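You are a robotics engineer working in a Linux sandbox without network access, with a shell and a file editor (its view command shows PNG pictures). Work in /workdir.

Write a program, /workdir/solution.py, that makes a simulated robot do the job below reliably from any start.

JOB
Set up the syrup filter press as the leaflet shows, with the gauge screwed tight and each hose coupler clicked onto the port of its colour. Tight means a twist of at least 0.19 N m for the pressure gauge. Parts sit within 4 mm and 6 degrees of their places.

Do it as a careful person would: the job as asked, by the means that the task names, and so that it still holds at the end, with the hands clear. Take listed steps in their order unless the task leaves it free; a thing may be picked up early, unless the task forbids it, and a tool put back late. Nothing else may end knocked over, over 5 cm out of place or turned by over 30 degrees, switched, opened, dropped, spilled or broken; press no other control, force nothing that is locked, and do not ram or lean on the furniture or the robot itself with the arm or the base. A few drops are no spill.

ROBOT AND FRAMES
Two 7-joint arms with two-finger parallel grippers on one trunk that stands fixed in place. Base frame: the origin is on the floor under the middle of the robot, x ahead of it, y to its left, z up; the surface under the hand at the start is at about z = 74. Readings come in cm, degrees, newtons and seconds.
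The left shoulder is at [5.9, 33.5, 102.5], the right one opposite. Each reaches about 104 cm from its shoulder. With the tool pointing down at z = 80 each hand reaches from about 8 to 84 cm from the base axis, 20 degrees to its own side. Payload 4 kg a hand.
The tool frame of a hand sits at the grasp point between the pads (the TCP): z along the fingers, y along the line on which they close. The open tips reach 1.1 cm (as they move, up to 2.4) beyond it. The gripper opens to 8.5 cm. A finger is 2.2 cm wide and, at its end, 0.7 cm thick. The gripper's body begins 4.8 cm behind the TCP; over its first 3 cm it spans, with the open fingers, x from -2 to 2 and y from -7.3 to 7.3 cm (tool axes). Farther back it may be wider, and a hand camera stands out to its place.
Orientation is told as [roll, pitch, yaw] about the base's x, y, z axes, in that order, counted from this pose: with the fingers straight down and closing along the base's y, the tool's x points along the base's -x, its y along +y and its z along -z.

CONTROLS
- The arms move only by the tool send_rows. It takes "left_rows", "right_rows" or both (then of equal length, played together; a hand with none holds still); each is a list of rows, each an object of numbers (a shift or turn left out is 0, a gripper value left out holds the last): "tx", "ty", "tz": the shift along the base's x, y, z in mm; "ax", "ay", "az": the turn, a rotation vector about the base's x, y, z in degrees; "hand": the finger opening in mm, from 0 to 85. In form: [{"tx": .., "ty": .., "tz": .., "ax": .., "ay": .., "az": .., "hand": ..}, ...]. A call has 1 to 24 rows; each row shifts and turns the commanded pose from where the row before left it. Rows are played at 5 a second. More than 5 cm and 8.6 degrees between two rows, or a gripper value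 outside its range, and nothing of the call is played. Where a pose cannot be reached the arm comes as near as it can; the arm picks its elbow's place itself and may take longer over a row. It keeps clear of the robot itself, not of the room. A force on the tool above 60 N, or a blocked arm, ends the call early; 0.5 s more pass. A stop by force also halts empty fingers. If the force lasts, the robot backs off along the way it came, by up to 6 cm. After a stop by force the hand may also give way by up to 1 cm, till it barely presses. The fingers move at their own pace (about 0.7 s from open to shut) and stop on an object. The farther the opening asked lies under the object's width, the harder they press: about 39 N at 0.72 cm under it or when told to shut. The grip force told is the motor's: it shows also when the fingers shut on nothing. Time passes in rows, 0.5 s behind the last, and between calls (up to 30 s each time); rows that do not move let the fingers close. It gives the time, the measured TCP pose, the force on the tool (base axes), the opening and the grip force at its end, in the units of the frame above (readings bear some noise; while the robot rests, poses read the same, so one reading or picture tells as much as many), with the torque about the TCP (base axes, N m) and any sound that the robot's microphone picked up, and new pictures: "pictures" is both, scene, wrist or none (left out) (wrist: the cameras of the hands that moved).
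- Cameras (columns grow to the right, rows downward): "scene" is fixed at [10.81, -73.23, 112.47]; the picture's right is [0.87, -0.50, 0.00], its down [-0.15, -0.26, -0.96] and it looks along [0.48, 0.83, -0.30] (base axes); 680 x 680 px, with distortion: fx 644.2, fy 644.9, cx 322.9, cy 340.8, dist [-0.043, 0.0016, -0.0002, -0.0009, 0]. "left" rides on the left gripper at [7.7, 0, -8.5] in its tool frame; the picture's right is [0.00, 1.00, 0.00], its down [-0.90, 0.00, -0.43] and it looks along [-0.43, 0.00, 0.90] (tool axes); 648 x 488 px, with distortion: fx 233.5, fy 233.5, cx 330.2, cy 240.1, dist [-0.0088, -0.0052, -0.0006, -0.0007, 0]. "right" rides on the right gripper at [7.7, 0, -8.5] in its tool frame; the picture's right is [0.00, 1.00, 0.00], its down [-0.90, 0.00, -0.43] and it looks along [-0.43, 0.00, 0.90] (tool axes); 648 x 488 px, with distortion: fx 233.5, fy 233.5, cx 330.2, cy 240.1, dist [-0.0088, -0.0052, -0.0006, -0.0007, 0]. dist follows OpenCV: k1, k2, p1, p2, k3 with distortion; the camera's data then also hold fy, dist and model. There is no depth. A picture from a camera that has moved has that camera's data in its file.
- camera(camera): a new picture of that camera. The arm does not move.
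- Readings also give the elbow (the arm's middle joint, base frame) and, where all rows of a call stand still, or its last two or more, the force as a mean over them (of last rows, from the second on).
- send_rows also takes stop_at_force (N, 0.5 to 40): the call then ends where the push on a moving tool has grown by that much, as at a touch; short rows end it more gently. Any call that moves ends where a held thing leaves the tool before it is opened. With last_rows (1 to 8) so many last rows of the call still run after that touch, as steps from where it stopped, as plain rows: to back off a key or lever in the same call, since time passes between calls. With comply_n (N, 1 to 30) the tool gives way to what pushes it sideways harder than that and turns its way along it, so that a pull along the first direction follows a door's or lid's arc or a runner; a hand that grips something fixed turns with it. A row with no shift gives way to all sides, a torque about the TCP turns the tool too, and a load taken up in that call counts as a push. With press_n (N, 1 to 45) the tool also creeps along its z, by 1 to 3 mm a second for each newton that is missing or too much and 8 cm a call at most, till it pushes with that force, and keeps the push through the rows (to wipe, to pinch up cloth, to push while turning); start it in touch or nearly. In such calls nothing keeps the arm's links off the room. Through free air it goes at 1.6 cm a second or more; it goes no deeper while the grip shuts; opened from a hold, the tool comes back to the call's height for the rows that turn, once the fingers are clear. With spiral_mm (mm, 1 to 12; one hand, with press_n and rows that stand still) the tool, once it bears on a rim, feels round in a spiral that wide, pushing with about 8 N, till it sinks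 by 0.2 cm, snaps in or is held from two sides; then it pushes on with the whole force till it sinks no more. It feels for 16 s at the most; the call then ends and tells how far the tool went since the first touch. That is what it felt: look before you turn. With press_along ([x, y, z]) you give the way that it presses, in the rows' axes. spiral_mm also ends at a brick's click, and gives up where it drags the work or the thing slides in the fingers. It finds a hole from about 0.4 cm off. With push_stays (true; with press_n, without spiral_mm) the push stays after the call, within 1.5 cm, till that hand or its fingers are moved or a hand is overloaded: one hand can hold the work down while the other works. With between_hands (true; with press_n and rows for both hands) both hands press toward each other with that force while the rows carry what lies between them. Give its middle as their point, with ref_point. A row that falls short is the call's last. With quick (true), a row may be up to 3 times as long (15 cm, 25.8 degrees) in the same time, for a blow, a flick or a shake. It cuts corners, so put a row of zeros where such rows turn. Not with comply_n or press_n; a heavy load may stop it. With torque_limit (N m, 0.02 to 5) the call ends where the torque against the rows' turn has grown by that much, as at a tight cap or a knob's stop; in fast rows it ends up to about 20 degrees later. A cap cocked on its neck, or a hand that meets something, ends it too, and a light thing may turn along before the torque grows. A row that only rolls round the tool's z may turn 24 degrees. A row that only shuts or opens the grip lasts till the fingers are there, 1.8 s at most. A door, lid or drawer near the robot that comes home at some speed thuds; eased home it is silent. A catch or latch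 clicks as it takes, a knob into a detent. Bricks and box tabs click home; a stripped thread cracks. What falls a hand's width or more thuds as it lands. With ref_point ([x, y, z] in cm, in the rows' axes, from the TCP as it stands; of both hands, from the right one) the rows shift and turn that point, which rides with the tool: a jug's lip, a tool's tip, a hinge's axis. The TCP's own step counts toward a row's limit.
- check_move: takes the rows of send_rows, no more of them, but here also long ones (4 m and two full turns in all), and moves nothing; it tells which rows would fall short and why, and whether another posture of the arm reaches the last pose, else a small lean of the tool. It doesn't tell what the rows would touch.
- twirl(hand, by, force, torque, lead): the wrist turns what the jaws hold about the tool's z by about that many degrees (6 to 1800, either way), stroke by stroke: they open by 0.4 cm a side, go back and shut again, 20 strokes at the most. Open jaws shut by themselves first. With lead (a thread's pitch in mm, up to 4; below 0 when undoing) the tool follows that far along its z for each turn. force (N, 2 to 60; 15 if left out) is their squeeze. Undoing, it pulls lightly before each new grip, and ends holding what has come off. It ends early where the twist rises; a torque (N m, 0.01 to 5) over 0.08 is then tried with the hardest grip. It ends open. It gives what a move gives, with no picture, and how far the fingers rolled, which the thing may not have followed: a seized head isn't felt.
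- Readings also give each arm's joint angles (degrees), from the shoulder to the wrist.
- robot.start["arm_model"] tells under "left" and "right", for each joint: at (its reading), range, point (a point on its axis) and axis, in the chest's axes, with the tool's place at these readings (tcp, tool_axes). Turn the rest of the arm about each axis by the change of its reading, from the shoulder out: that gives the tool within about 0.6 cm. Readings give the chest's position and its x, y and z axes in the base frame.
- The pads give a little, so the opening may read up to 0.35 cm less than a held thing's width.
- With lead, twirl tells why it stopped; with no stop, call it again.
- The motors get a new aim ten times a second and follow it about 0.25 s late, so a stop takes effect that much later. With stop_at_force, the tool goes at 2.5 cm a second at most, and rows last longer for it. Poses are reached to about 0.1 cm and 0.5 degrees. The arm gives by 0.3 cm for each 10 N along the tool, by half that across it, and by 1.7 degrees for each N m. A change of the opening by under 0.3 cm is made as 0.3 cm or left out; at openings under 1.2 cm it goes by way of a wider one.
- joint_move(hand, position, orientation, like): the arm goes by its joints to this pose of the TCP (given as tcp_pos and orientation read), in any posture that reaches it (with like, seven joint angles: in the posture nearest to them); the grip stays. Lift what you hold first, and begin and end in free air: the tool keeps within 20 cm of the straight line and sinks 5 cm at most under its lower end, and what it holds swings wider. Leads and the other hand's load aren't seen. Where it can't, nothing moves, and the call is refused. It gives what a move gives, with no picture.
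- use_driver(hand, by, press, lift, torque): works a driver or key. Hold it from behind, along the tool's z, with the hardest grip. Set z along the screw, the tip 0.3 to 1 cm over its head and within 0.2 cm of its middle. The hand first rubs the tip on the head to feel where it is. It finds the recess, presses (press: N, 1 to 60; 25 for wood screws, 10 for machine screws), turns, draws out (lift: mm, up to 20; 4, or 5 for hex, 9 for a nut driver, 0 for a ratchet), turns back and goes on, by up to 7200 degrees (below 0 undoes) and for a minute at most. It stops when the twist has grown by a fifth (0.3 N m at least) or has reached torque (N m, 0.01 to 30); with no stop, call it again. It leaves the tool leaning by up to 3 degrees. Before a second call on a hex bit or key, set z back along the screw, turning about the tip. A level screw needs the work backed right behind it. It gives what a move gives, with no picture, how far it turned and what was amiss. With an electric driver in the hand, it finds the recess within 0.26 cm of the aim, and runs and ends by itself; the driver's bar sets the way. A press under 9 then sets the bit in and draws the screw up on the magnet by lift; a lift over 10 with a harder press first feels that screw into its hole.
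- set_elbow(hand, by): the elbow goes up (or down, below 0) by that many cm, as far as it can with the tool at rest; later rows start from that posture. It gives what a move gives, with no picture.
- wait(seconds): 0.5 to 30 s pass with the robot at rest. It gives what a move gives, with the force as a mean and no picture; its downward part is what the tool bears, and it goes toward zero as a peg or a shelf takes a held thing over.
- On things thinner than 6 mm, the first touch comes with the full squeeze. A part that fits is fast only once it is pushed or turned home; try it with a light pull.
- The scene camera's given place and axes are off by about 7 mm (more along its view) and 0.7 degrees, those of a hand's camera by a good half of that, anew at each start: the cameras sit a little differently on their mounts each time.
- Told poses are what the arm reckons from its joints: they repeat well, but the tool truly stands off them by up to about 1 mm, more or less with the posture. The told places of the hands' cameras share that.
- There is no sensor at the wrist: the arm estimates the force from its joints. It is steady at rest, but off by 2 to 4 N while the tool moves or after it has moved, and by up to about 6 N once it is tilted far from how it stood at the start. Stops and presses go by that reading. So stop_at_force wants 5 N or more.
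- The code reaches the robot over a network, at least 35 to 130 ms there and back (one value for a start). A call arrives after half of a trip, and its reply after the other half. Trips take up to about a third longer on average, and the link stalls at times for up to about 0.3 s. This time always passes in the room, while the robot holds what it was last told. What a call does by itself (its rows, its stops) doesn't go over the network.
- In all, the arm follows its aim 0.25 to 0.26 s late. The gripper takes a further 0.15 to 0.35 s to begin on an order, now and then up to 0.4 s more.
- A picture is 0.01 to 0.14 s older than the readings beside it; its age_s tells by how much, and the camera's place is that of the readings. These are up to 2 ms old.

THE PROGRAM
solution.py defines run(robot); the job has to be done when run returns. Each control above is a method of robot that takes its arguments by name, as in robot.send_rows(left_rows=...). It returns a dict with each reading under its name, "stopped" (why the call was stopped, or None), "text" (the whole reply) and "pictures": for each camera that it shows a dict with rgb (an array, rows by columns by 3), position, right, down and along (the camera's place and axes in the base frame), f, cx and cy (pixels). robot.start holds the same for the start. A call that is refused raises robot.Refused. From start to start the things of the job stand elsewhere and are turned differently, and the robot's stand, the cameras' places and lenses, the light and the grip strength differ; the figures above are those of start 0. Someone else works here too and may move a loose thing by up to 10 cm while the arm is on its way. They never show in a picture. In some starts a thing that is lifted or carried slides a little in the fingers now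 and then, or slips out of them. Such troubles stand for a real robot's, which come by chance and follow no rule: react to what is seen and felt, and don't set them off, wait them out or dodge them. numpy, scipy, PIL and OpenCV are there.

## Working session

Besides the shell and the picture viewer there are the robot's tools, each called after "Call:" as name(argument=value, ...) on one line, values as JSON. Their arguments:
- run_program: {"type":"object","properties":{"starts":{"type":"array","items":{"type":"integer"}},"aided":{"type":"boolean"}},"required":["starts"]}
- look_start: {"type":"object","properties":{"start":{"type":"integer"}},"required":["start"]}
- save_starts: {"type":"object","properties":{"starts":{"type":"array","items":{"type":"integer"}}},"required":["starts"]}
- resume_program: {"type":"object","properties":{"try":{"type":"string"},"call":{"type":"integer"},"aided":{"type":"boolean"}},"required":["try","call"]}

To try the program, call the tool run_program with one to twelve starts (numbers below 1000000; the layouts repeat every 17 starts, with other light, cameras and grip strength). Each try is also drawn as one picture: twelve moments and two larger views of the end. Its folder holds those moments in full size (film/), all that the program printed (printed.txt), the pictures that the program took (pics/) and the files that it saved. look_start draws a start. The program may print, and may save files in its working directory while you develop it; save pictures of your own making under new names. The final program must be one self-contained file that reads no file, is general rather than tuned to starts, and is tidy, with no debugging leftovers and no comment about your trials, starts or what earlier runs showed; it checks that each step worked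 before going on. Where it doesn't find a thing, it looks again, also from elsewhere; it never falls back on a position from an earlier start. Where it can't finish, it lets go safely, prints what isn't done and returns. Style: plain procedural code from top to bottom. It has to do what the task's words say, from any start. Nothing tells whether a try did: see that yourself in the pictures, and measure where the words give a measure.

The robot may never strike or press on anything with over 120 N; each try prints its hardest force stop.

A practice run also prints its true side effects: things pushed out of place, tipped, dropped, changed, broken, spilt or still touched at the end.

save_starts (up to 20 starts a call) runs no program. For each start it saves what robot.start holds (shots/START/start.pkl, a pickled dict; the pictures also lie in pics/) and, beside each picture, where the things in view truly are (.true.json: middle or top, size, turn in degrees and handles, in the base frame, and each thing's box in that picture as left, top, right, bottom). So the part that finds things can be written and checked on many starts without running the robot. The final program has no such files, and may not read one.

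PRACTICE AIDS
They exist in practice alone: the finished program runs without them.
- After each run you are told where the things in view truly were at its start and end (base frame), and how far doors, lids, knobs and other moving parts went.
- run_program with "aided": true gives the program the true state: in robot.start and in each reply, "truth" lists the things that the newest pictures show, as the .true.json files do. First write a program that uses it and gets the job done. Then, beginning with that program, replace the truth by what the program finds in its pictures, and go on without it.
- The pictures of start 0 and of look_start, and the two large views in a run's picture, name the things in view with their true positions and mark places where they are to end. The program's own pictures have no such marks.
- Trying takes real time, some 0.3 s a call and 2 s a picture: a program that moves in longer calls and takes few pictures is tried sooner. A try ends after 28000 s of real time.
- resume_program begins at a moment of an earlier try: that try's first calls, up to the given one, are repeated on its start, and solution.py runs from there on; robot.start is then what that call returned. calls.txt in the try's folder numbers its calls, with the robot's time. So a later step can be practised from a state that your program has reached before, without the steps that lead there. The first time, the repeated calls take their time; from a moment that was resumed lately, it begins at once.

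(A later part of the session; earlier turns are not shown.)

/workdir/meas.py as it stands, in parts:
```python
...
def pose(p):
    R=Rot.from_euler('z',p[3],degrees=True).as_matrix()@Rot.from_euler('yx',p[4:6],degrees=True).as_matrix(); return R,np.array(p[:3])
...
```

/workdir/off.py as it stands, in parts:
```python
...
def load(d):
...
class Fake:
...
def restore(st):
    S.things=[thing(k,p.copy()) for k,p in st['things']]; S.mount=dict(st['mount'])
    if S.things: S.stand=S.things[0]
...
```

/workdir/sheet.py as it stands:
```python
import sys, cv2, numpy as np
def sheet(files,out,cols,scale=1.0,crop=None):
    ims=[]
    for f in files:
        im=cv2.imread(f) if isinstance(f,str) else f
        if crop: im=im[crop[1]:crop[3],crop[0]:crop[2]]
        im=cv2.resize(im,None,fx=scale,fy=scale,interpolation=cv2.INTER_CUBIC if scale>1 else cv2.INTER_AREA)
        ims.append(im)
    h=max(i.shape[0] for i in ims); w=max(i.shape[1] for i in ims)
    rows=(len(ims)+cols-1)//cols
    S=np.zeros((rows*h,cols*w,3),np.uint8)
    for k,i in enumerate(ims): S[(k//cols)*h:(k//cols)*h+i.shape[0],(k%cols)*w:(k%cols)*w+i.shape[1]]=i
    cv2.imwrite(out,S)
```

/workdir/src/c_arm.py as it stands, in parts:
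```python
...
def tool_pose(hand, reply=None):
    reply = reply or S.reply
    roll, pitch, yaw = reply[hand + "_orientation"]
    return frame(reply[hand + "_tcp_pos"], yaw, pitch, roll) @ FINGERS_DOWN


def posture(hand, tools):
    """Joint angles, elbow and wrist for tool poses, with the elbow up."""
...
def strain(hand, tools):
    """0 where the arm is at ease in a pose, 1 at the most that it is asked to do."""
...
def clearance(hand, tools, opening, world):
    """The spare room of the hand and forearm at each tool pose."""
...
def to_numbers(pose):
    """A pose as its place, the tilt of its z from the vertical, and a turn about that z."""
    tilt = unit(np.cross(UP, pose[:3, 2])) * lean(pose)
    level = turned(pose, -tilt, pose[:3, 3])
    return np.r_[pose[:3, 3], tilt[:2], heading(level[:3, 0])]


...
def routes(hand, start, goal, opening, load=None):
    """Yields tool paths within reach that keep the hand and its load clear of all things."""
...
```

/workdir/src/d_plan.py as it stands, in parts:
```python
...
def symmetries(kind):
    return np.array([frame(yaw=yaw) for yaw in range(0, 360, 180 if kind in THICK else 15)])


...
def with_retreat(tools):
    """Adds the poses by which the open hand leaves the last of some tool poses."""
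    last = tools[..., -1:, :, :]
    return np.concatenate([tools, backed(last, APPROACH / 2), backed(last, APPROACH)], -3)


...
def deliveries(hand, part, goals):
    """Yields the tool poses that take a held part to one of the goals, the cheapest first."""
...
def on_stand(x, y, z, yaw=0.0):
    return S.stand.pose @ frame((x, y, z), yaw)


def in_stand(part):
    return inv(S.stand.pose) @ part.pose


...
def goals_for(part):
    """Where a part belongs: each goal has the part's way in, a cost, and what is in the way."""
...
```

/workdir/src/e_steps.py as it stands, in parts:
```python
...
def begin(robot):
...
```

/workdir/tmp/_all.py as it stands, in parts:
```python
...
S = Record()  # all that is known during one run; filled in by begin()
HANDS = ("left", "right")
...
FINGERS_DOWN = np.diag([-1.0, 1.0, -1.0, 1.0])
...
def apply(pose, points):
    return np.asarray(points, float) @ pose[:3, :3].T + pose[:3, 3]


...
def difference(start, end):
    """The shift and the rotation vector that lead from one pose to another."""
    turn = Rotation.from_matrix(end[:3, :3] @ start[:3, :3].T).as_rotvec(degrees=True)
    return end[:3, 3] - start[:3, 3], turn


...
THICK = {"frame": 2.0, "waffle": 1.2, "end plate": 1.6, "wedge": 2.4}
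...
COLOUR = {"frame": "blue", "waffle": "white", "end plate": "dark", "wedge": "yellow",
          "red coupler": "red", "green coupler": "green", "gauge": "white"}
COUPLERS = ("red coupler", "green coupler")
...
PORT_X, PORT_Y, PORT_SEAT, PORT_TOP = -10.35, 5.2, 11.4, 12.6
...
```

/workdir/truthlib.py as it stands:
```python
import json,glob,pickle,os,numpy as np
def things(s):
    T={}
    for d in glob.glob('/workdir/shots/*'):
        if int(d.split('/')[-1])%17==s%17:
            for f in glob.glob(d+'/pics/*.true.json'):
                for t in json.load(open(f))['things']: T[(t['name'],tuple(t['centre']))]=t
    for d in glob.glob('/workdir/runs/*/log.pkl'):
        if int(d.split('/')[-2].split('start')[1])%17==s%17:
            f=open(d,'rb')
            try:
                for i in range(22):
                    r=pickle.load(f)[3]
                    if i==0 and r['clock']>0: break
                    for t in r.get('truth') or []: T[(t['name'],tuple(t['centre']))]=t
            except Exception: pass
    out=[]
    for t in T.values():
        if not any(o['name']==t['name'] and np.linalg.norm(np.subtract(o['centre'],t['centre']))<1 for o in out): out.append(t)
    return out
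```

```bash
cd /workdir && ./pr 014_start3 | grep -n "PLAN red" | head; ./pr 014_start3 . 200 | awk '/PLAN red/{f=1} f' | head -110
```

```text
235:PLAN red coupler l2.3/-90:1.3
299:PLAN red coupler l2.3/-90:1.3
354:PLAN red coupler l2.3/-80:1.3
403:PLAN red coupler l2.3/-80:1.3
462:PLAN red coupler l2.3/-80:1.3
521:PLAN red coupler l2.3/-90:1.3
PLAN red coupler l2.3/-90:1.3
   #186 403.9 send_ r  [31.97, -41.12, 110.1] [0.2, -0.1, -89.8] F [0.0, 1.3, 0.2] T [-0.27, 0.18, 0.19] w 8.51
   #188 409.0 send_ l  [31.0, 9.36, 93.13] [0.0, -0.1, 88.6] F [0.8, -0.1, 0.7] T [0.14, 0.2, -0.01] w 3.44
   #189 413.6 send_ l  [43.4, -16.04, 81.58] [0.2, 0.3, 46.8] F [-0.8, -1.4, 1.0] T [0.23, -0.04, -0.05] w 3.44
   #190 camera left
track red coupler [ 43.95 -15.49  75.15 -65.66  61.55  46.85] edge 0.67 col 0.97 err [0.05 0.01 0.05] true yaw 47.0 tilt 90
   #191 416.6 send_ l {'stop_at_force': 10} [43.36, -16.16, 76.66] [-0.1, -0.2, 46.8] F [1.0, -1.9, 1.1] T [0.34, 0.25, -0.01] w 3.44
   #192 418.3 send_ l  [43.36, -16.16, 76.67] [-0.1, -0.2, 46.8] F [1.1, -2.0, 1.4] T [0.35, 0.25, -0.01] w 2.27
   #193 420.3 send_ l  [43.36, -16.14, 82.62] [-0.1, -0.2, 46.8] F [-0.9, -2.5, 1.2] T [0.47, 0.0, -0.11] w 2.27
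   #195 426.0 send_ l  [33.64, -2.35, 90.04] [34.9, 19.9, 149.7] F [-3.1, -1.2, 0.5] T [0.25, -0.33, 0.22] w 2.27
   #196 431.2 send_ l  [43.88, 15.17, 90.09] [152.8, -89.6, 112.8] F [-4.6, -0.4, 0.5] T [0.03, -0.01, 0.72] w 2.27
   #197 camera left
held scores 20.93 20.59 [ 0.05 -0.02 -0.06] [0.02 0.42 0.23]
held moved [ 0.02 -0.03 -0.02] [0.01 0.28 0.25]
held red coupler [ 43.76  13.66  90.97   0.09  -0.4  -94.31] edge 0.36 col 1.0 err [ 0.06 -0.04  0.07] true yaw 86.0 tilt 0
stand stand [ 48.21   2.96  87.5    0.     0.   -94.16] edge 0.55 col 0.71 err [ 0.01 -0.04 -0.  ] true yaw -94.0 tilt 0
   #198 435.9 send_ l {'stop_at_force': 6} [43.83, 15.13, 87.01] [-164.6, -89.2, 70.1] F [-4.4, 0.3, 3.6] T [0.33, 0.02, 0.77] w 2.27 stopped in row 19: the force on the tool changed by as much as was
   #199 438.0 send_ l {'press_n': 20} [43.82, 15.11, 86.97] [176.0, -88.4, 89.4] F [-2.8, 1.9, 20.2] T [0.13, 0.01, 0.82] w 2.27
   #200 440.2 send_ l {'press_n': 28} [43.85, 15.11, 86.96] [177.3, -88.2, 88.4] F [-2.7, 2.5, 27.8] T [-0.01, 0.02, 0.8] w 2.27
   #201 442.4 send_ l {'press_n': 36} [43.83, 15.04, 86.49] [177.1, -87.6, 88.5] F [-2.6, 1.3, 34.5] T [-0.23, -0.03, 0.96] w 2.27
   #202 444.6 send_ l {'press_n': 45} [43.83, 15.04, 86.48] [176.6, -87.3, 89.0] F [-2.2, 2.5, 44.5] T [-0.23, 0.02, 1.01] w 2.27
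   #203 446.6 send_ l  [43.86, 15.17, 87.82] [-135.8, -89.5, 41.6] F [-5.5, 1.3, 0.4] T [0.0, -0.07, 0.69] w 2.27
   #205 448.3 send_ l  [43.87, 15.16, 90.01] [-177.4, -89.5, 83.3] F [-5.4, 0.3, 0.5] T [-0.05, -0.08, 0.78] w 2.27
   #206 camera left
held scores -8.15 17.26 [-0.42  0.01 -0.16] [0.01 2.58 0.1 ]
held moved [-0.42  0.01 -0.16] [0.01 2.58 0.1 ]
held red coupler [ 43.77  13.71  91.3    2.53  -0.46 -94.02] edge 0.36 col 1.0 err [-0.03  0.11  0.  ] true yaw 86.0 tilt 2
stand stand [ 48.2    2.94  87.5    0.     0.   -94.05] edge 0.55 col 0.71 err [-0.   -0.06 -0.  ] true yaw -94.0 tilt 0
   #207 453.3 send_ l {'stop_at_force': 6} [43.87, 15.03, 86.49] [-178.3, -87.0, 84.2] F [-5.1, 0.0, 1.7] T [0.01, -0.02, 0.95] w 2.27 stopped in row 21: the force on the tool changed by as much as wa
   #208 455.5 send_ l {'press_n': 20} [43.86, 15.04, 86.45] [178.2, -86.1, 87.5] F [-4.7, 2.8, 19.8] T [-0.01, 0.02, 1.04] w 2.27
   #209 457.7 send_ l {'press_n': 28} [43.86, 15.04, 86.44] [177.7, -85.7, 87.9] F [-4.0, 4.0, 27.3] T [-0.04, 0.07, 1.05] w 2.27
   #210 459.9 send_ l {'press_n': 36} [43.86, 15.05, 86.44] [177.5, -85.4, 88.0] F [-4.7, 7.0, 35.0] T [-0.05, 0.11, 1.03] w 2.27
   #211 462.1 send_ l {'press_n': 45} [43.84, 15.09, 86.42] [176.9, -84.9, 88.6] F [-4.0, 8.2, 44.5] T [-0.06, 0.17, 1.07] w 2.27
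   #212 464.1 send_ l  [43.85, 15.04, 87.32] [-177.1, -86.8, 82.9] F [-5.3, 1.0, 0.3] T [0.01, -0.12, 0.84] w 2.27
   #214 466.0 send_ l  [43.86, 15.01, 89.5] [-177.1, -86.8, 82.8] F [-7.4, 0.7, 0.9] T [0.12, -0.02, 1.07] w 2.27
   #215 camera left
held scores 17.32 17.2 [ 0.03 -0.01 -0.12] [0.01 1.73 0.08]
held moved [-0.01 -0.01 -0.02] [0.01 0.16 0.09]
held red coupler [ 43.75  13.64  90.87  -0.    -0.23 -94.22] edge 0.36 col 1.0 err [ 0.05  0.04 -0.03] true yaw 86.0 tilt 1
stand stand [ 48.19   2.95  87.5    0.     0.   -94.08] edge 0.55 col 0.71 err [-0.01 -0.05 -0.  ] true yaw -94.0 tilt 0
   #216 470.6 send_ l {'stop_at_force': 6} [43.84, 15.05, 86.47] [-168.2, -86.8, 74.0] F [-6.7, 1.3, 3.3] T [0.28, -0.14, 1.25] w 2.27 stopped in row 19: the force on the tool changed by as much as wa
   #217 472.8 send_ l {'press_n': 20} [43.82, 15.06, 86.44] [-177.9, -86.1, 83.6] F [-6.0, 3.0, 19.5] T [0.1, -0.22, 1.27] w 2.27
   #218 475.0 send_ l {'press_n': 28} [43.82, 15.06, 86.44] [-179.7, -85.8, 85.4] F [-4.1, 4.6, 27.5] T [0.09, -0.2, 1.27] w 2.27
   #219 477.2 send_ l {'press_n': 36} [43.82, 15.07, 86.43] [179.9, -85.5, 85.8] F [-5.3, 7.4, 35.6] T [0.12, -0.16, 1.36] w 2.27
   #220 479.4 send_ l {'press_n': 45} [43.82, 15.07, 86.42] [179.2, -85.1, 86.5] F [-4.7, 8.8, 45.3] T [0.07, -0.12, 1.39] w 2.27
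   #221 481.4 send_ l  [43.81, 15.03, 87.44] [-168.1, -86.8, 73.9] F [-6.2, 0.7, 2.0] T [0.18, -0.08, 0.86] w 2.27
   #223 487.3 send_ l  [36.42, 0.61, 90.44] [49.0, 8.2, 169.9] F [-3.0, -1.7, 0.2] T [0.23, -0.29, 0.36] w 2.27
   #224 492.7 send_ l  [43.05, -16.5, 82.51] [0.0, -3.1, 47.4] F [-0.1, -0.1, 1.7] T [0.13, 0.09, 0.02] w 2.27
   #225 camera left
held moved [-0.01  0.03 -0.01] [-0.01  0.59 -0.14]
held red coupler [ 43.96 -15.48  81.12 -66.49  61.69  47.24] edge 0.47 col 1.0 err [-0.04  0.02  0.02] true yaw -128.0 tilt 89
stand stand [ 48.12   2.9   87.5    0.     0.   -94.23] edge 0.4 col 0.71 err [ 0.62 -0.4  -0.  ] true yaw -91.0 tilt 0
   #226 496.9 send_ l {'stop_at_force': 8} [43.04, -16.51, 76.63] [-0.1, -3.6, 46.8] F [0.8, 0.7, 4.3] T [-0.06, 0.34, 0.1] w 2.27
   #227 498.5 send_ l  [43.03, -16.51, 76.53] [-0.1, -3.6, 46.8] F [1.7, -0.5, 1.4] T [0.03, 0.35, 0.06] w 3.23
   #228 500.2 send_ l  [42.73, -16.78, 81.51] [-0.1, -3.6, 46.8] F [1.4, -1.3, -0.2] T [0.31, 0.27, -0.08] w 3.23
AGAIN red coupler
   #230 505.3 send_ l  [31.04, 16.03, 96.13] [-1.1, -1.1, 84.5] F [1.6, -1.1, 1.3] T [0.32, 0.09, 0.08] w 3.23
   #231 509.8 send_ l  [31.85, 46.88, 109.85] [0.2, -0.1, 119.9] F [0.3, -0.6, 1.5] T [0.07, -0.05, 0.04] w 3.23
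   #233 513.7 send_ r  [42.83, -17.96, 102.05] [0.2, -0.3, -60.0] F [-0.2, 0.6, 0.4] T [-0.12, 0.03, 0.09] w 8.51
   #234 camera right
found red coupler [  42.92  -17.04   75.15   63.15  -64.13 -135.44] edge 0.21 col 1.0 err [-1.18 -1.44  0.05] true yaw -43.0 tilt 90
   #236 517.0 send_ r  [44.15, -18.61, 85.15] [0.0, 0.1, -59.9] F [-1.6, 0.9, 1.2] T [0.04, -0.22, 0.16] w 8.51
   #237 camera right
track red coupler [ 44.21 -15.6   75.15 -65.88  61.31  47.06] edge 0.43 col 1.0 err [0.11 0.   0.05] true yaw -43.0 tilt 90
PLAN red coupler l2.3/-90:1.3
   #239 523.0 send_ r  [32.09, -40.99, 110.02] [0.0, 0.1, -90.0] F [0.1, 2.1, 1.7] T [-0.29, 0.17, -0.11] w 8.51
   #241 528.0 send_ l  [30.95, 9.45, 93.13] [-0.2, -0.1, 76.7] F [2.6, -0.4, 1.4] T [0.1, 0.43, -0.04] w 3.55
   #242 532.5 send_ l  [43.51, -16.13, 81.6] [0.1, 0.1, 47.1] F [0.1, -1.6, -0.1] T [0.35, 0.12, 0.01] w 3.55
   #243 camera left
track red coupler [ 44.15 -15.61  75.15 -65.82  61.38  47.  ] edge 0.67 col 0.98 err [ 0.05 -0.01  0.05] true yaw -43.0 tilt 90
   #244 535.5 send_ l {'stop_at_force': 10} [43.46, -16.23, 76.67] [0.0, 0.1, 47.1] F [1.5, -1.3, 0.7] T [0.25, 0.38, 0.0] w 3.55
   #245 537.1 send_ l  [43.46, -16.23, 76.69] [0.0, 0.1, 47.1] F [1.3, -1.3, 1.1] T [0.26, 0.36, 0.0] w 2.24
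   #246 539.1 send_ l  [43.41, -16.22, 82.68] [0.0, 0.1, 47.1] F [2.1, -1.3, 0.8] T [0.28, 0.28, -0.19] w 2.24
   #248 544.8 send_ l  [33.65, -2.41, 90.08] [35.0, 19.8, 149.9] F [-1.8, -0.9, 1.8] T [0.42, -0.27, 0.09] w 2.24
   #249 550.0 send_ l  [43.83, 15.09, 90.03] [-65.4, -90.0, -28.9] F [-4.7, -1.2, 1.6] T [0.07, -0.01, 0.63] w 2.24
   #250 camera left
held scores 19.97 17.57 [-0.77  0.01  0.8 ] [-0.01 -2.68  0.06]
held moved [-0.04  0.08 -0.04] [-0.02  0.22  0.1 ]
held red coupler [ 43.71  13.59  90.99   0.11  -0.21 -94.28] edge 0.36 col 1.0 err [ 0.01 -0.01  0.09] true yaw 95.0 tilt 0
stand stand [ 48.03   2.91  87.5    0.     0.   -93.91] edge 0.28 col 0.71 err [ 0.53 -0.39 -0.  ] true yaw -91.0 tilt 0
   #251 553.6 send_ l {'stop_at_force': 6} [43.6, 15.07, 88.18] [-143.5, -89.8, 49.2] F [-5.1, -0.4, 3.2] T [0.32, -0.04, 0.95] w 2.24 stopped in row 14: the force on the tool changed by as much as wa
   #252 568.9 send_ l {'press_n': 15, 'spiral_mm': 6} [44.49, 14.77, 87.81] [-140.5, -88.0, 49.1] F [-5.6, 0.2, -0.1] T [-0.04, -0.09, 0.84] w 2.24 the left tool went since the first touch: [0.9, -0.3
   #253 570.5 send_ l  [44.5, 14.79, 89.9] [-142.0, -88.1, 50.6] F [-5.4, 0.1, -0.8] T [-0.16, 0.03, 0.68] w 2.24
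   #255 572.0 send_ l  [43.69, 15.11, 89.88] [-72.6, -89.8, -21.5] F [-4.2, -0.1, 0.0] T [0.03, 0.04, 0.71] w 2.24
   #256 camera left
held scores 20.78 19.37 [-0.68 -0.01  0.81] [ 0.01 -2.64  0.14]
held moved [0.02 0.05 0.  ] [-0.01  0.33  0.14]
held red coupler [ 43.62  13.59  90.82   0.5   -0.19 -94.07] edge 0.37 col 1.0 err [ 0.02 -0.01  0.02] true yaw 95.0 tilt 0
stand stand [ 48.04   2.99  87.5    0.     0.   -93.94] edge 0.26 col 0.71 err [ 0.54 -0.31 -0.  ] true yaw -91.0 tilt 0
   #257 575.5 send_ l {'stop_at_force': 6} [43.64, 15.19, 88.18] [-147.3, -89.3, 53.2] F [-4.8, 0.7, 1.3] T [0.09, 0.03, 0.94] w 2.24 stopped in row 13: the force on the tool changed by as much as was
   #258 589.9 send_ l {'press_n': 15, 'spiral_mm': 6} [44.58, 15.28, 87.77] [-145.7, -87.5, 53.8] F [-5.2, -0.7, 2.0] T [0.1, -0.01, 0.94] w 2.24 the left tool went since the first touch: [0.96, 0.07,
   #259 591.5 send_ l  [44.59, 15.26, 89.88] [-146.1, -87.5, 54.1] F [-6.8, -1.6, 1.5] T [0.21, -0.03, 1.02] w 2.24
   #261 593.0 send_ l  [43.65, 15.2, 89.9] [-137.3, -89.4, 43.2] F [-6.1, -1.5, -1.0] T [-0.09, -0.07, 1.03] w 2.24
   #262 camera left
held scores 21.77 21.83 [ 0.04 -0.02 -0.08] [0.01 0.95 0.11]
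held moved [ 0.02 -0.02 -0.02] [0.01 0.25 0.1 ]
held red coupler [ 43.56  13.7   90.84   0.26  -0.05 -94.08] edge 0.38 col 1.0 err [-0.04 -0.    0.04] true yaw 95.0 tilt 0
stand stand [ 48.01   3.01  87.5    0.     0.   -93.92] edge 0.28 col 0.71 err [ 0.51 -0.29 -0.  ] true yaw -91.0 tilt 0
   #263 596.4 send_ l {'stop_at_force': 6} [43.62, 15.14, 88.18] [-151.8, -89.1, 57.7] F [-6.1, -1.0, 0.3] T [-0.11, -0.01, 1.04] w 2.24 stopped in row 13: the force on the tool changed by as much as 
   #264 606.8 send_ l {'press_n': 15, 'spiral_mm': 6} [44.51, 15.02, 87.78] [-141.2, -87.2, 49.9] F [-6.1, 0.2, 1.2] T [0.03, 0.06, 1.06] w 2.24 the left tool went since the first touch: [0.89, -0.14,
   #265 608.4 send_ l  [44.49, 15.02, 89.98] [-142.4, -87.2, 51.1] F [-4.2, -0.1, 1.9] T [0.23, 0.0, 0.53] w 2.24
   #267 614.4 send_ l  [34.41, -0.32, 89.98] [45.9, 12.2, 167.3] F [-3.7, -0.6, 1.5] T [0.42, -0.44, 0.33] w 2.24
   #268 619.8 send_ l  [43.46, -16.53, 82.56] [0.1, -0.7, 47.5] F [0.6, -0.6, 0.5] T [0.19, 0.23, 0.01] w 2.24
   #269 camera left
held moved [ 0.01  0.04 -0.01] [-0.02  0.57 -0.19]
held red coupler [ 44.05 -15.8   81.05 -66.51  61.48  47.39] edge 0.49 col 1.0 err [-0.05  0.1   0.05] true yaw -46.0 tilt 89
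stand stand [ 48.     3.09  87.5    0.     0.   -93.96] edge 0.37 col 0.71 err [ 0.5  -0.21 -0.  ] true yaw -91.0 tilt 0
   #270 624.0 send_ l {'stop_at_force': 8} [43.52, -16.39, 76.72] [0.0, -1.2, 47.5] F [1.6, -0.3, 0.2] T [0.33, 0.33, 0.04] w 2.24
   #271 625.5 send_ l  [43.52, -16.39, 76.72] [0.0, -1.2, 47.5] F [1.5, -0.3, -0.1] T [0.33, 0.32, 0.04] w 3.23
   #272 627.5 send_ l  [43.47, -16.44, 81.67] [-0.1, -1.2, 47.5] F [0.8, -0.5, 0.5] T [0.22, 0.19, -0.03] w 3.23
```

```bash
cd /workdir && ls runs/014_start3 runs/014_start3/film; ls start0/pics
```

```text
runs/014_start3:
calls.txt
film
film.png
log.pkl
pics
printed.txt
solution.py

runs/014_start3/film:
00_0s.png
01_56s.png
02_101s.png
03_148s.png
04_211s.png
05_294s.png
06_368s.png
07_510s.png
08_715s.png
09_890s.png
10_1049s.png
11_1120s.png
000_left.json
000_left.png
000_right.json
000_right.png
000_scene.json
000_scene.png
```

```bash
cd /workdir && cat > tmp/a.py <<'E'
from off import *
L=load('014_start3')
for i in (198,202,203,252):
    print(L[i][1], {k:v for k,v in L[i][2].items() if 'rows' not in k}); print([l for l in L[i][3]['text'].split('\n') if not l.startswith(('left_','right_','chest','clock'))]); print(list(L[i][3].keys()))
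E
./py tmp/a.py; ./pr 014_start1 . 170 | awk '/PLAN red/{f=1} f' | grep -A14 "stop_at_force': 6" | head -50
```

```text
send_rows {'stop_at_force': 6}
["left joints allow a turn about the tool's z of: [280.0, -170.0]", "stopped in row 19 (left hand): the force on the tool changed by as much as was asked; the commanded pose now lies on the row's line, as far along as the tool got"]
['stopped', 'text', 'clock', 'left_tcp_pos', 'left_orientation', 'left_ft_force', 'left_wrist_torque', 'left_grip_width', 'left_grip_force', 'left_joint angles', 'left_elbow', 'right_tcp_pos', 'right_orientation', 'right_ft_force', 'right_wrist_torque', 'right_grip_width', 'right_grip_force', 'right_joint angles', 'right_elbow', "left joints allow a turn about the tool's z of", 'chest position', 'chest axes', 'stopped in row 19 (left hand)', 'truth', 'pictures']
send_rows {'press_n': 45, 'press_along': [0, 0, -1]}
["left joints allow a turn about the tool's z of: [270.0, -170.0]"]
['stopped', 'text', 'clock', 'left_tcp_pos', 'left_orientation', 'left_ft_force', 'left_mean force', 'left_wrist_torque', 'left_grip_width', 'left_grip_force', 'left_joint angles', 'left_elbow', 'right_tcp_pos', 'right_orientation', 'right_ft_force', 'right_mean force', 'right_wrist_torque', 'right_grip_width', 'right_grip_force', 'right_joint angles', 'right_elbow', "left joints allow a turn about the tool's z of", 'chest position', 'chest axes', 'truth', 'pictures']
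send_rows {}
["left joints allow a turn about the tool's z of: [280.0, -170.0]"]
['stopped', 'text', 'clock', 'left_tcp_pos', 'left_orientation', 'left_ft_force', 'left_wrist_torque', 'left_grip_width', 'left_grip_force', 'left_joint angles', 'left_elbow', 'right_tcp_pos', 'right_orientation', 'right_ft_force', 'right_wrist_torque', 'right_grip_width', 'right_grip_force', 'right_joint angles', 'right_elbow', "left joints allow a turn about the tool's z of", 'chest position', 'chest axes', 'truth', 'pictures']
send_rows {'press_n': 15, 'press_along': [0, 0, -1], 'spiral_mm': 6}
["left joints allow a turn about the tool's z of: [280.0, -170.0]", 'the left tool went since the first touch: [0.9, -0.31, -0.4]', 'stopped in row 8 (left hand): it sank and bears again, or is held from two sides; the commanded pose is now the measured one']
['stopped', 'text', 'clock', 'left_tcp_pos', 'left_orientation', 'left_ft_force', 'left_mean force', 'left_wrist_torque', 'left_grip_width', 'left_grip_force', 'left_joint angles', 'left_elbow', 'right_tcp_pos', 'right_orientation', 'right_ft_force', 'right_mean force', 'right_wrist_torque', 'right_grip_width', 'right_grip_force', 'right_joint angles', 'right_elbow', "left joints allow a turn about the tool's z of", 'the left tool went since the first touch', 'chest position', 'chest axes', 'stopped in row 8 (left hand)', 'truth', 'pictures']
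   #196 412.3 send_ l {'stop_at_force': 6} [40.12, 11.93, 87.68] [-0.1, -70.0, 55.1] F [0.0, -0.3, 1.9] T [0.34, -0.23, 0.12] w 2.28 stopped in row 19: the force on the t
   #197 414.5 send_ l {'press_n': 20} [40.18, 11.9, 87.63] [-1.2, -70.9, 56.4] F [-1.2, 0.1, 20.4] T [0.56, -0.27, 0.12] w 2.28
   #198 416.6 send_ l {'press_n': 28} [40.15, 11.91, 87.53] [-0.8, -71.1, 56.1] F [-3.3, 0.1, 27.3] T [0.67, -0.24, 0.09] w 2.28 heard: snap
   #199 418.6 send_ l  [40.15, 11.91, 87.54] [-0.7, -71.1, 56.0] F [-0.1, -0.1, 0.7] T [0.28, -0.16, -0.01] w 3.28
   #200 420.6 send_ l  [37.4, 7.95, 87.94] [0.3, -70.1, 54.6] F [-0.2, 1.4, 0.3] T [0.23, -0.19, -0.1] w 3.28
   #201 camera left
stand stand [ 48.07   4.15  87.5    0.    -0.   -80.05] edge 0.47 col 0.71 err [-0.03 -0.05 -0.  ] true yaw -80.0 tilt 0
placed red coupler [-10.34  -5.19  11.48  -0.12  -0.09   0.  ] edge 0.61 col 0.84 err [0.08 0.04 0.07] true yaw -125.0 tilt 0
   #203 424.1 send_ l  [31.65, 25.21, 97.41] [-33.9, -22.6, 115.6] F [-0.2, -1.0, -0.7] T [0.02, -0.13, 0.13] w 3.28
   #204 427.3 send_ l  [32.03, 48.16, 110.01] [0.1, 0.3, 179.9] F [-1.8, -0.9, 0.2] T [0.14, -0.21, 0.12] w 3.28
   #206 430.6 send_ r  [35.92, -21.22, 101.91] [-0.1, 0.0, 90.0] F [-1.2, -1.0, 2.0] T [0.16, -0.2, -0.08] w 8.53
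   #207 camera right
found green coupler [ 38.13 -21.64  75.15 -25.8   86.22  16.66] edge 0.44 col 1.0 err [ 0.13 -0.04  0.05] true yaw 16.0 tilt 90
   #209 433.8 send_ r  [37.86, -19.74, 85.06] [-0.1, 0.0, 89.9] F [-0.9, 1.0, 1.2] T [-0.23, 0.04, 0.06] w 8.53
   #210 camera right
--
   #225 474.7 send_ l {'stop_at_force': 6} [51.87, 16.84, 87.69] [0.2, -70.1, -109.7] F [-0.1, -2.8, 4.3] T [0.49, -0.15, -0.05] w 2.28 stopped in row 18: the force on th
   #226 476.8 send_ l {'press_n': 20} [51.92, 16.8, 87.64] [1.4, -70.8, -111.0] F [-0.7, -1.1, 19.7] T [0.31, 0.0, -0.09] w 2.28
   #227 479.0 send_ l {'press_n': 28} [51.93, 16.82, 87.52] [0.8, -71.0, -110.7] F [-1.7, 0.0, 27.2] T [0.3, 0.22, -0.29] w 2.28 heard: snap
   #228 480.8 send_ l  [51.93, 16.83, 87.52] [0.7, -71.0, -110.5] F [1.1, -3.6, 2.9] T [0.44, -0.06, -0.21] w 3.28
   #229 482.6 send_ l  [53.43, 21.28, 87.86] [0.3, -70.3, -109.8] F [0.9, -3.3, 1.7] T [0.16, -0.15, -0.36] w 3.28
   #230 camera left
stand stand [ 48.09   4.02  87.5    0.    -0.   -79.8 ] edge 0.6 col 0.71 err [-0.01 -0.18  0.  ] true yaw -80.0 tilt 0
placed green coupler [-10.38   5.17  11.51  -0.09   0.27   0.  ] edge 0.54 col 1.0 err [-0.05 -0.06  0.1 ] true yaw 71.0 tilt 0
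   #232 487.1 send_ l  [38.46, 36.32, 102.05] [0.1, 0.2, -150.1] F [-0.6, -1.7, 0.5] T [0.15, 0.02, 0.02] w 8.53
   #233 camera left
found gauge [39.28 36.71 75.54 -0.    0.   -1.5 ] edge 0.86 col 1.0 err [0.08 0.01 0.04] true yaw -151.0 tilt 0
   #235 490.4 send_ l  [37.62, 35.7, 85.94] [0.0, 0.0, -150.0] F [-0.2, -0.2, 1.5] T [-0.13, -0.11, 0.05] w 8.53
   #236 camera left
track gauge [39.34 36.68 75.53 -0.    0.    6.  ] edge 0.73 col 1.0 err [ 0.14 -0.02  0.03] true yaw -151.0 tilt 0
PLAN gauge r4.2/30:0.8
--
   #250 523.8 send_ r {'stop_at_force': 6} [46.27, 13.88, 103.77] [0.5, 30.3, -85.5] F [-2.0, 1.5, 1.7] T [-0.11, -0.22, -0.02] w 4.12 stopped in row 17: the force on the
   #251 528.3 send_ r {'press_n': 6} [45.93, 14.62, 103.71] [0.2, 29.9, 136.6] F [0.2, 4.9, 3.8] T [-0.39, 0.21, 0.11] w 4.12
   #252 530.7 send_ r {'stop_at_force': 7} [45.94, 14.62, 103.71] [0.2, 29.9, 136.4] F [-2.0, 1.7, 1.2] T [-0.08, 0.02, 0.1] w 4.12 stopped in row 9: the force on the too
   #253 531.7 send_ r  [45.94, 14.62, 103.71] [0.2, 29.9, 136.4] F [-0.4, 5.1, 1.0] T [-0.15, 0.02, 0.07] w 4.12
   #254 533.7 send_ r  [45.94, 14.63, 103.72] [0.2, 29.9, 136.3] F [-1.2, -0.6, 0.6] T [-0.07, -0.01, 0.05] w 5.19
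   #255 538.6 send_ r  [46.35, 13.45, 103.58] [0.2, 29.9, -85.6] F [-2.1, 0.5, -0.1] T [0.05, 0.01, -0.14] w 5.19
   #256 540.2 send_ r  [46.3, 13.43, 103.58] [0.2, 30.1, -85.6] F [-2.2, -0.4, 0.0] T [0.13, 0.01, -0.08] w 4.16
   #257 544.8 send_ r {'torque_limit': 0.6} [45.61, 14.91, 103.51] [0.3, 29.5, 137.1] F [-5.6, 3.8, 1.8] T [0.16, 0.09, 0.09] w 4.16
   #258 546.8 send_ r  [45.61, 14.91, 103.51] [0.2, 29.5, 137.1] F [-1.0, 0.5, 1.9] T [-0.01, 0.01, 0.06] w 5.19
twist 0.03
   #259 551.5 send_ r  [46.32, 13.65, 103.59] [0.4, 30.4, -85.4] F [-1.6, 1.7, 0.3] T [-0.26, -0.17, -0.18] w 5.19
   #260 553.1 send_ r  [46.3, 13.61, 103.65] [0.4, 30.4, -85.5] F [-1.3, 1.2, -0.2] T [-0.15, -0.2, -0.17] w 4.16
   #261 557.7 send_ r {'torque_limit': 0.6} [45.73, 14.79, 103.58] [0.3, 29.8, 137.0] F [-2.7, 2.2, 1.5] T [0.08, -0.06, 0.13] w 4.16
   #262 559.1 send_ r  [45.9, 14.59, 103.63] [0.2, 29.9, 136.8] F [-1.3, 1.0, 1.4] T [-0.2, 0.07, -0.03] w 5.12
twist 0.16
```

```bash
cd /workdir && ./pr 014_start12 . 200 | tail -42
```

```text
   #119 276.1 send_ l  [31.99, 44.55, 109.91] [0.3, 0.2, 120.1] F [-0.3, -0.7, -0.2] T [0.2, 0.07, -0.21] w 4.0
   #121 279.7 send_ r  [50.34, -27.09, 100.44] [-0.9, 25.4, -89.1] F [0.9, 0.8, -2.0] T [-0.12, -0.13, 0.07] w 4.32
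   #122 283.0 send_ r  [68.77, -10.92, 91.17] [-1.4, 50.5, -88.4] F [-0.6, -1.4, -1.1] T [0.21, -0.21, -0.07] w 4.32
   #123 camera right
track frame [ 68.39  -5.31  81.77   0.39   0.73 -87.08] edge 0.71 col 0.83 err [ 0.09 -0.01 -0.03] true yaw -87.0 tilt 0
   #124 286.1 send_ r {'stop_at_force': 10} [68.63, -7.11, 87.95] [-1.4, 50.5, -88.0] F [-0.4, -0.6, -1.5] T [0.2, -0.2, 0.01] w 4.32
   #125 287.7 send_ r  [68.49, -7.11, 87.97] [-1.5, 50.5, -87.9] F [-2.9, -1.7, -0.3] T [0.32, -0.09, -0.01] w 3.01
   #126 291.7 send_ r {'stop_at_force': 8} [68.06, -3.09, 88.05] [-0.6, 50.3, -87.3] F [0.8, -0.7, -1.2] T [0.54, 0.02, 0.12] w 3.01
   #127 293.4 send_ r  [68.05, -3.06, 87.96] [0.0, 50.0, -86.3] F [1.2, 0.4, -2.9] T [0.3, 0.0, 0.07] w 4.0
   #128 295.2 send_ r  [68.33, -7.0, 91.13] [0.1, 49.9, -86.3] F [-0.2, -0.1, -0.7] T [0.04, -0.04, -0.05] w 4.0
   #129 camera right
stand stand [ 68.01   0.43  87.5    0.     0.   -87.3 ] edge 0.66 col 1.0 err [ 0.11 -0.07 -0.  ] true yaw -87.0 tilt 0
placed frame [ 1.67 -0.06 10.07 -0.2   0.06  0.31] edge 0.61 col 0.75 err [ 0.12  0.07 -0.03] true yaw -87.0 tilt 0
PLAN waffle r3.0/70:1.2
   #131 299.7 send_ r  [68.05, -17.36, 89.41] [11.6, 11.4, -168.0] F [0.1, 1.3, -1.1] T [-0.23, 0.15, -0.03] w 4.32
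   #132 303.3 send_ r  [67.78, -26.76, 87.88] [-0.3, 70.2, 113.5] F [2.3, 0.6, -1.8] T [-0.24, -0.05, -0.52] w 4.32
   #133 camera right
track waffle [ 70.29 -32.54  81.3    0.     0.   -66.53] edge 0.66 col 1.0 err [-0.01  0.16 -0.  ] true yaw -66.0 tilt 0
   #134 306.6 send_ r {'stop_at_force': 10} [69.68, -31.01, 86.29] [-0.1, 70.1, 113.1] F [1.3, 2.3, -2.1] T [-0.34, 0.0, -0.34] w 4.32
   #135 308.2 send_ r  [69.68, -31.04, 86.29] [0.3, 69.8, 113.5] F [0.9, 2.4, -2.0] T [-0.35, -0.04, -0.39] w 3.01
   #136 310.2 send_ r  [69.65, -31.04, 92.28] [0.5, 69.8, 113.7] F [-0.2, 2.2, -2.7] T [-0.22, -0.15, -0.35] w 3.01
   #138 312.4 send_ r  [69.73, -31.11, 92.27] [0.5, 69.7, 113.6] F [0.2, 2.2, -2.5] T [-0.3, -0.07, -0.38] w 3.01
   #139 camera right
held moved [ 0.06 -0.09  0.29] [0.3  0.88 0.13]
held waffle [ 70.47 -32.75  87.23  -0.66  -0.45 -66.38] edge 0.73 col 1.0 err [ 0.07 -0.05 -0.07] true yaw -66.0 tilt 0
stand stand [ 68.01   0.43  87.5    0.     0.   -87.3 ] edge 0.0 col 0.71 err [ 0.11 -0.07 -0.  ] true yaw -87.0 tilt 0
   #140 315.0 send_ r {'stop_at_force': 8} [69.58, -30.92, 90.52] [1.1, 69.1, 113.7] F [-0.1, 3.9, -1.9] T [-0.52, -0.05, -0.28] w 3.01 stopped in row 9: the force on the tool changed by as much as wa
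   #141 316.6 send_ r  [69.58, -30.92, 90.52] [1.1, 69.1, 113.7] F [0.0, 3.8, -2.1] T [-0.54, -0.07, -0.23] w 4.0
   #142 318.6 send_ r  [67.84, -26.63, 92.3] [1.0, 69.1, 113.6] F [2.2, 1.4, -2.2] T [-0.2, -0.06, -0.55] w 4.0
AGAIN waffle
   #144 322.6 send_ r  [68.79, -28.05, 99.94] [-7.4, 13.0, 89.2] F [1.4, 1.2, -1.5] T [-0.29, 0.01, -0.18] w 8.48
   #145 camera right
   #147 324.2 send_ r  [67.69, -27.18, 101.14] [-8.1, 12.9, 89.0] F [1.4, 0.3, -1.1] T [-0.09, 0.17, -0.07] w 8.48
   #148 camera right
   #150 327.0 send_ r  [71.5, -37.99, 101.15] [-12.9, 7.4, 89.2] F [1.7, 1.6, -1.2] T [-0.28, 0.18, -0.14] w 8.48
   #151 camera right
track waffle [ 69.61 -33.23  85.47  -0.2    0.   -71.94] edge 0.04 col 0.26 err [ 0.11 -0.13  4.17] true yaw -66.0 tilt 0
Not done: waffle
   #153 332.2 send_ r  [31.96, -43.43, 110.06] [-0.1, -0.4, 60.1] F [1.7, 1.4, -0.6] T [-0.13, 0.14, -0.09] w 8.48
   #154 camera scene
cpu 23 wall 322
                                                                                                                                                                                                        
```

```bash
cd /workdir && cat >> off.py <<'E'
def state_at(d,i):
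    """S as it was after call i"""
    L=load(d); begin(Fake(L[0][3])); restore(L[min(i+1,len(L)-1)][4])
    S.reply=[e[3] for e in L[:i+1] if 'left_tcp_pos' in e[3]][-1]; S.aim={h:tool_pose(h) for h in HANDS}
    inside = lambda t: (abs(in_stand(t)[:2, 3]) < (12, 7)).all()
    S.stack = sorted([t for t in S.things if t.kind in THICK and inside(t) and t.pose[2, 3] < 77], key=lambda t: in_stand(t)[0, 3])
    S.fitted = [t for t in S.things if t.kind in COUPLERS and inside(t) and t.pose[2, 3] < 86]
    return L
def nearest(hand): return min([t for t in S.things if t.kind in COLOUR],key=lambda t:norm(apply(t.pose,(0,0,10 if t.kind in THICK else 2))-tool_pose(hand)[:3,3]))
E
cat > tmp/a.py <<'E'
from off import *
L=state_at('014_start12',136); h='right'; p=nearest(h); print(p.kind,p.pose[:3,3], S.reply['right_joint angles'], posture(h,tool_pose(h)).joints)
t=time.time()
for tools in deliveries(h,p,goals_for(p)):
    print('deliv',to_numbers(tools[0]@FINGERS_DOWN),strain(h,tools),posture(h,tools[0]).joints)
    r=next(routes(h,tool_pose(h),tools[0],3.0,p),None); print(None if r is None else len(r), time.time()-t)
for g in goals_for(p):
    keys = with_retreat(g.way @ symmetries(p.kind)[:, None] @ inv(p.pose) @ tool_pose(h))
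    print(g.cost, strain(h,keys), [clearance(h,k,3.0,g.world) for k in keys])
E
./py tmp/a.py
```

```text
waffle [ 70.25 -32.55  80.79] [60.5, 86.3, 87.3, 74.3, -19.5, 55.2, -77.1] [  29.06   59.35    0.     72.36   70.97   80.92 -131.05]
deliv [ 68.23  -5.15 101.29  69.74   2.94 -87.48] [0.   0.1  0.1  0.11] [ -0.82  56.52   0.    59.28 -70.39  84.11 115.47]
None 0.08870935440063477
deliv [ 68.31  -6.65 101.29  69.74   2.94 -87.48] [0.   0.11 0.11 0.12] [ -2.17  56.68   0.    58.93 -69.82  85.32 115.7 ]
None 0.15400242805480957
deliv [ 68.23  -5.15 101.29  69.74   2.94 -87.48] [0.   0.1  0.1  0.11] [ -0.82  56.52   0.    59.28 -70.39  84.11 115.47]
None 0.23166918754577637
deliv [ 68.31  -6.65 101.29  69.74   2.94 -87.48] [0.   0.11 0.11 0.12] [ -2.17  56.68   0.    58.93 -69.82  85.32 115.7 ]
None 0.2979893684387207
deliv [ 68.23  -5.15 101.29  69.74   2.94 -87.48] [0.   0.1  0.1  0.11] [ -0.82  56.52   0.    59.28 -70.39  84.11 115.47]
None 0.37398362159729004
deliv [ 68.31  -6.65 101.29  69.74   2.94 -87.48] [0.   0.11 0.11 0.12] [ -2.17  56.68   0.    58.93 -69.82  85.32 115.7 ]
None 0.4419376850128174
0 [[3.29 3.22 3.29 3.29 3.54 3.8 ]
 [0.   0.1  0.1  0.11 0.1  0.08]] [array([-0.71, -1.32, -1.16, -1.16, -1.24, -1.18]), array([ 3.  ,  0.42, -0.03, -0.03,  1.93,  2.81])]
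1.22 [[3.13 3.06 3.06 3.06 3.31 3.56]
 [0.   0.11 0.11 0.12 0.1  0.08]] [array([-0.3 , -1.21, -1.21, -1.2 , -1.29, -1.3 ]), array([3.  , 1.34, 1.34, 1.09, 1.95, 2.5 ])]
1.4 [[2.94 2.87 2.87 2.87 3.11 3.36]
 [0.   0.11 0.11 0.12 0.1  0.07]] [array([ 1.21, -1.26, -1.26, -1.26, -1.28, -1.3 ]), array([3.  , 1.31, 1.31, 1.06, 1.82, 2.48])]
```

```bash
cd /workdir && cat > tmp/a.py <<'E'
from off import *
for d in ('014_start1','014_start2','014_start9'):
    L=load(d); begin(Fake(L[0][3])); print(d)
    for i,(n,name,k,r,st) in enumerate(L[:-1]):
        if 'torque_limit' in k:
            restore(st); h='left' if 'left_rows' in k else 'right'; r2=L[i+1][3]
            ax=on_stand(PORT_X,0,0)[:3,3]
            tq=lambda r: r[h+'_wrist_torque'][2]+np.cross((np.array(r[h+'_tcp_pos'])-ax)/100,r[h+'_ft_force'])[2]
            dd=difference(tool_pose(h,r),tool_pose(h,r2))
            print(i,len(k[h+'_rows']),k['torque_limit'],'stop' if r['stopped'] else '    ','turned %6.1f'%difference(tool_pose(h,L[i-1][3]),tool_pose(h,r))[1][2],'raw %.2f'%(r[h+'_wrist_torque'][2]-r2[h+'_wrist_torque'][2]),'axis %.2f'%(tq(r)-tq(r2)),'spring',dd[1].round(1),'grip',r[h+'_grip_force'],r.get('heard'))
E
./py tmp/a.py
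```

```text
014_start1
257 20 0.6      turned -137.3 raw 0.03 axis 0.04 spring [ 0.1 -0.1  0. ] grip 41.5 None
261 20 0.6      turned -137.4 raw 0.16 axis 0.16 spring [-0.  -0.1 -0.2] grip 41.3 None
265 20 0.6      turned -137.8 raw 0.10 axis 0.10 spring [0. 0. 0.] grip 41.6 None
269 20 0.6      turned -137.8 raw 0.06 axis 0.04 spring [-0.1  0.1 -0.1] grip 41.7 None
273 20 0.6      turned -137.6 raw 0.12 axis 0.11 spring [-0.1 -0.1 -0. ] grip 41.5 None
277 20 0.6      turned -137.4 raw 0.12 axis 0.13 spring [-0.2 -0.2 -0.3] grip 41.4 None
281 20 0.6 stop turned -117.7 raw -0.11 axis -0.12 spring [ 0.1 -0.   0.5] grip 41.5 None
285 20 0.6 stop turned   -4.1 raw -0.39 axis -0.39 spring [-0.   0.1  0.6] grip 41.5 None
289 20 0.6 stop turned   -7.4 raw -0.43 axis -0.42 spring [ 0.3 -0.4  0.4] grip 42.1 None
293 20 0.6 stop turned   -8.1 raw -0.40 axis -0.39 spring [ 0.1 -0.   1. ] grip 41.9 None
297 20 0.6 stop turned   -7.2 raw -0.15 axis -0.14 spring [0.  0.1 0.3] grip 41.8 None
301 20 0.6 stop turned   -6.0 raw -0.30 axis -0.31 spring [ 0.  -0.   0.5] grip 41.9 None
305 20 0.6 stop turned   -7.7 raw -0.15 axis -0.14 spring [0.  0.1 0.4] grip 41.8 None
309 20 0.6 stop turned   -5.9 raw -0.11 axis -0.11 spring [-0.1  0.   1. ] grip 41.2 None
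313 20 0.6 stop turned   -8.5 raw -0.25 axis -0.24 spring [ 0.  -0.   0.5] grip 40.9 None
317 20 0.6 stop turned   -6.6 raw -0.52 axis -0.52 spring [-0.  -0.   0.5] grip 41.3 None
321 20 0.6 stop turned   -8.5 raw -0.23 axis -0.22 spring [-0.   0.   0.4] grip 42.2 None
325 20 0.6 stop turned   -6.8 raw -0.17 axis -0.17 spring [0.1 0.1 0.5] grip 41.4 None
329 20 0.6 stop turned   -8.5 raw -0.19 axis -0.18 spring [0.  0.  0.5] grip 41.6 None
333 20 0.6 stop turned   -7.7 raw -0.34 axis -0.34 spring [-0.  -0.   0.5] grip 41.4 None
337 20 0.6 stop turned   -7.7 raw -0.33 axis -0.32 spring [-0.   0.   0.5] grip 40.7 None
341 20 0.6 stop turned   -8.6 raw -0.31 axis -0.30 spring [-0.   0.   0.5] grip 41.8 None
014_start2
280 22 0.6      turned -155.8 raw -0.07 axis -0.08 spring [ 0.3 -0.2 -0.1] grip 47.6 None
284 22 0.6      turned -156.2 raw 0.07 axis 0.07 spring [0. 0. 0.] grip 48.0 None
288 22 0.6      turned -156.0 raw 0.01 axis 0.00 spring [0.5 0.1 0. ] grip 47.7 None
292 22 0.6      turned -156.1 raw -0.04 axis -0.04 spring [0. 0. 0.] grip 47.9 None
296 22 0.6      turned -155.8 raw 0.07 axis 0.08 spring [0.5 0.1 0. ] grip 46.9 None
300 22 0.6 stop turned -147.9 raw -0.13 axis -0.13 spring [-0.  -0.   0.5] grip 47.1 None
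304 22 0.6 stop turned   -3.3 raw -0.15 axis -0.14 spring [-0.4 -0.2  0.1] grip 47.8 None
308 22 0.6 stop turned   -7.1 raw -0.09 axis -0.07 spring [ 0.  -0.   0.2] grip 46.3 None
312 22 0.6 stop turned   -9.0 raw -0.24 axis -0.24 spring [ 0.  -0.1  0.5] grip 46.8 None
316 22 0.6 stop turned   -6.6 raw -0.22 axis -0.21 spring [0. 0. 0.] grip 48.1 None
320 22 0.6 stop turned   -6.2 raw -0.29 axis -0.28 spring [0. 0. 0.] grip 46.3 None
324 22 0.6 stop turned   -6.2 raw -0.01 axis -0.01 spring [0. 0. 0.] grip 46.3 None
328 22 0.6 stop turned   -9.5 raw -0.02 axis -0.01 spring [ 0.  -0.1 -0. ] grip 46.1 None
332 22 0.6 stop turned   -6.6 raw -0.20 axis -0.19 spring [-0.   0.1  0.5] grip 46.6 None
336 22 0.6 stop turned   -6.9 raw -0.44 axis -0.44 spring [0.1 0.  0.5] grip 45.9 None
340 22 0.6 stop turned   -6.9 raw -0.19 axis -0.18 spring [0.  0.  0.5] grip 46.3 None
344 22 0.6 stop turned   -7.5 raw 0.02 axis 0.03 spring [0.  0.  0.5] grip 47.7 None
348 22 0.6 stop turned   -5.3 raw -0.37 axis -0.37 spring [-0.5 -0.1  0.4] grip 47.2 None
352 22 0.6 stop turned   -6.1 raw -0.03 axis -0.03 spring [-0.5 -0.1  0. ] grip 46.4 None
356 22 0.6 stop turned   -7.3 raw -0.07 axis -0.06 spring [-0.5 -0.2 -0. ] grip 46.0 None
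360 22 0.6 stop turned  -20.2 raw -0.15 axis -0.15 spring [0.1 0.1 0.5] grip 46.4 None
014_start9
243 20 0.6      turned -138.3 raw 0.04 axis 0.04 spring [ 0.1 -0.  -0.2] grip 45.7 None
247 20 0.6      turned -138.4 raw -0.06 axis -0.06 spring [ 0.5 -0.2  0. ] grip 45.4 None
251 20 0.6      turned -137.9 raw 0.15 axis 0.15 spring [0. 0. 0.] grip 45.5 None
255 20 0.6      turned -138.1 raw -0.11 axis -0.11 spring [0.  0.  0.5] grip 45.4 None
259 20 0.6      turned -137.7 raw 0.00 axis 0.00 spring [-0.  -0.1  0. ] grip 45.3 None
263 20 0.6      turned -137.9 raw -0.06 axis -0.06 spring [0. 0. 0.] grip 46.1 None
267 20 0.6      turned -138.1 raw 0.07 axis 0.07 spring [0. 0. 0.] grip 44.9 None
271 20 0.6 stop turned  -87.9 raw -0.20 axis -0.20 spring [-0.  -0.   0.5] grip 45.1 None
275 20 0.6 stop turned   -6.5 raw -0.62 axis -0.62 spring [ 0.  -0.   0.3] grip 45.2 None
279 20 0.6 stop turned  -13.0 raw -0.22 axis -0.22 spring [-0.   0.1  0.5] grip 45.0 None
283 20 0.6 stop turned  -12.7 raw -0.20 axis -0.20 spring [-0.1 -0.   0.5] grip 43.8 None
287 20 0.6 stop turned  -12.7 raw -0.14 axis -0.14 spring [-0.   0.1  0.5] grip 44.9 None
291 20 0.6 stop turned   -4.8 raw -0.21 axis -0.21 spring [-0.5  0.2  0. ] grip 44.1 None
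295 20 0.6 stop turned  -13.8 raw -0.22 axis -0.22 spring [-0.  -0.   0.6] grip 45.0 None
299 20 0.6 stop turned   -4.4 raw -0.21 axis -0.21 spring [0. 0. 0.] grip 44.7 None
303 20 0.6 stop turned  -16.3 raw -0.20 axis -0.20 spring [-0.  -0.   0.5] grip 44.6 None
307 20 0.6 stop turned   -7.4 raw -0.04 axis -0.05 spring [-0.3 -0.5  0.6] grip 45.0 None
311 20 0.6 stop turned  -12.6 raw -0.27 axis -0.27 spring [-0.2 -0.4  0.6] grip 44.7 None
315 20 0.6 stop turned  -14.5 raw -0.08 axis -0.08 spring [-0.  -0.   0.5] grip 44.2 None
319 20 0.6 stop turned   -3.7 raw -0.47 axis -0.47 spring [-0.   0.1  0. ] grip 44.9 None
323 20 0.6 stop turned  -13.3 raw -0.13 axis -0.13 spring [-0.   0.   0.6] grip 44.5 None
327 20 0.6 stop turned   -3.6 raw -0.16 axis -0.16 spring [0.  0.  0.5] grip 45.8 None
```

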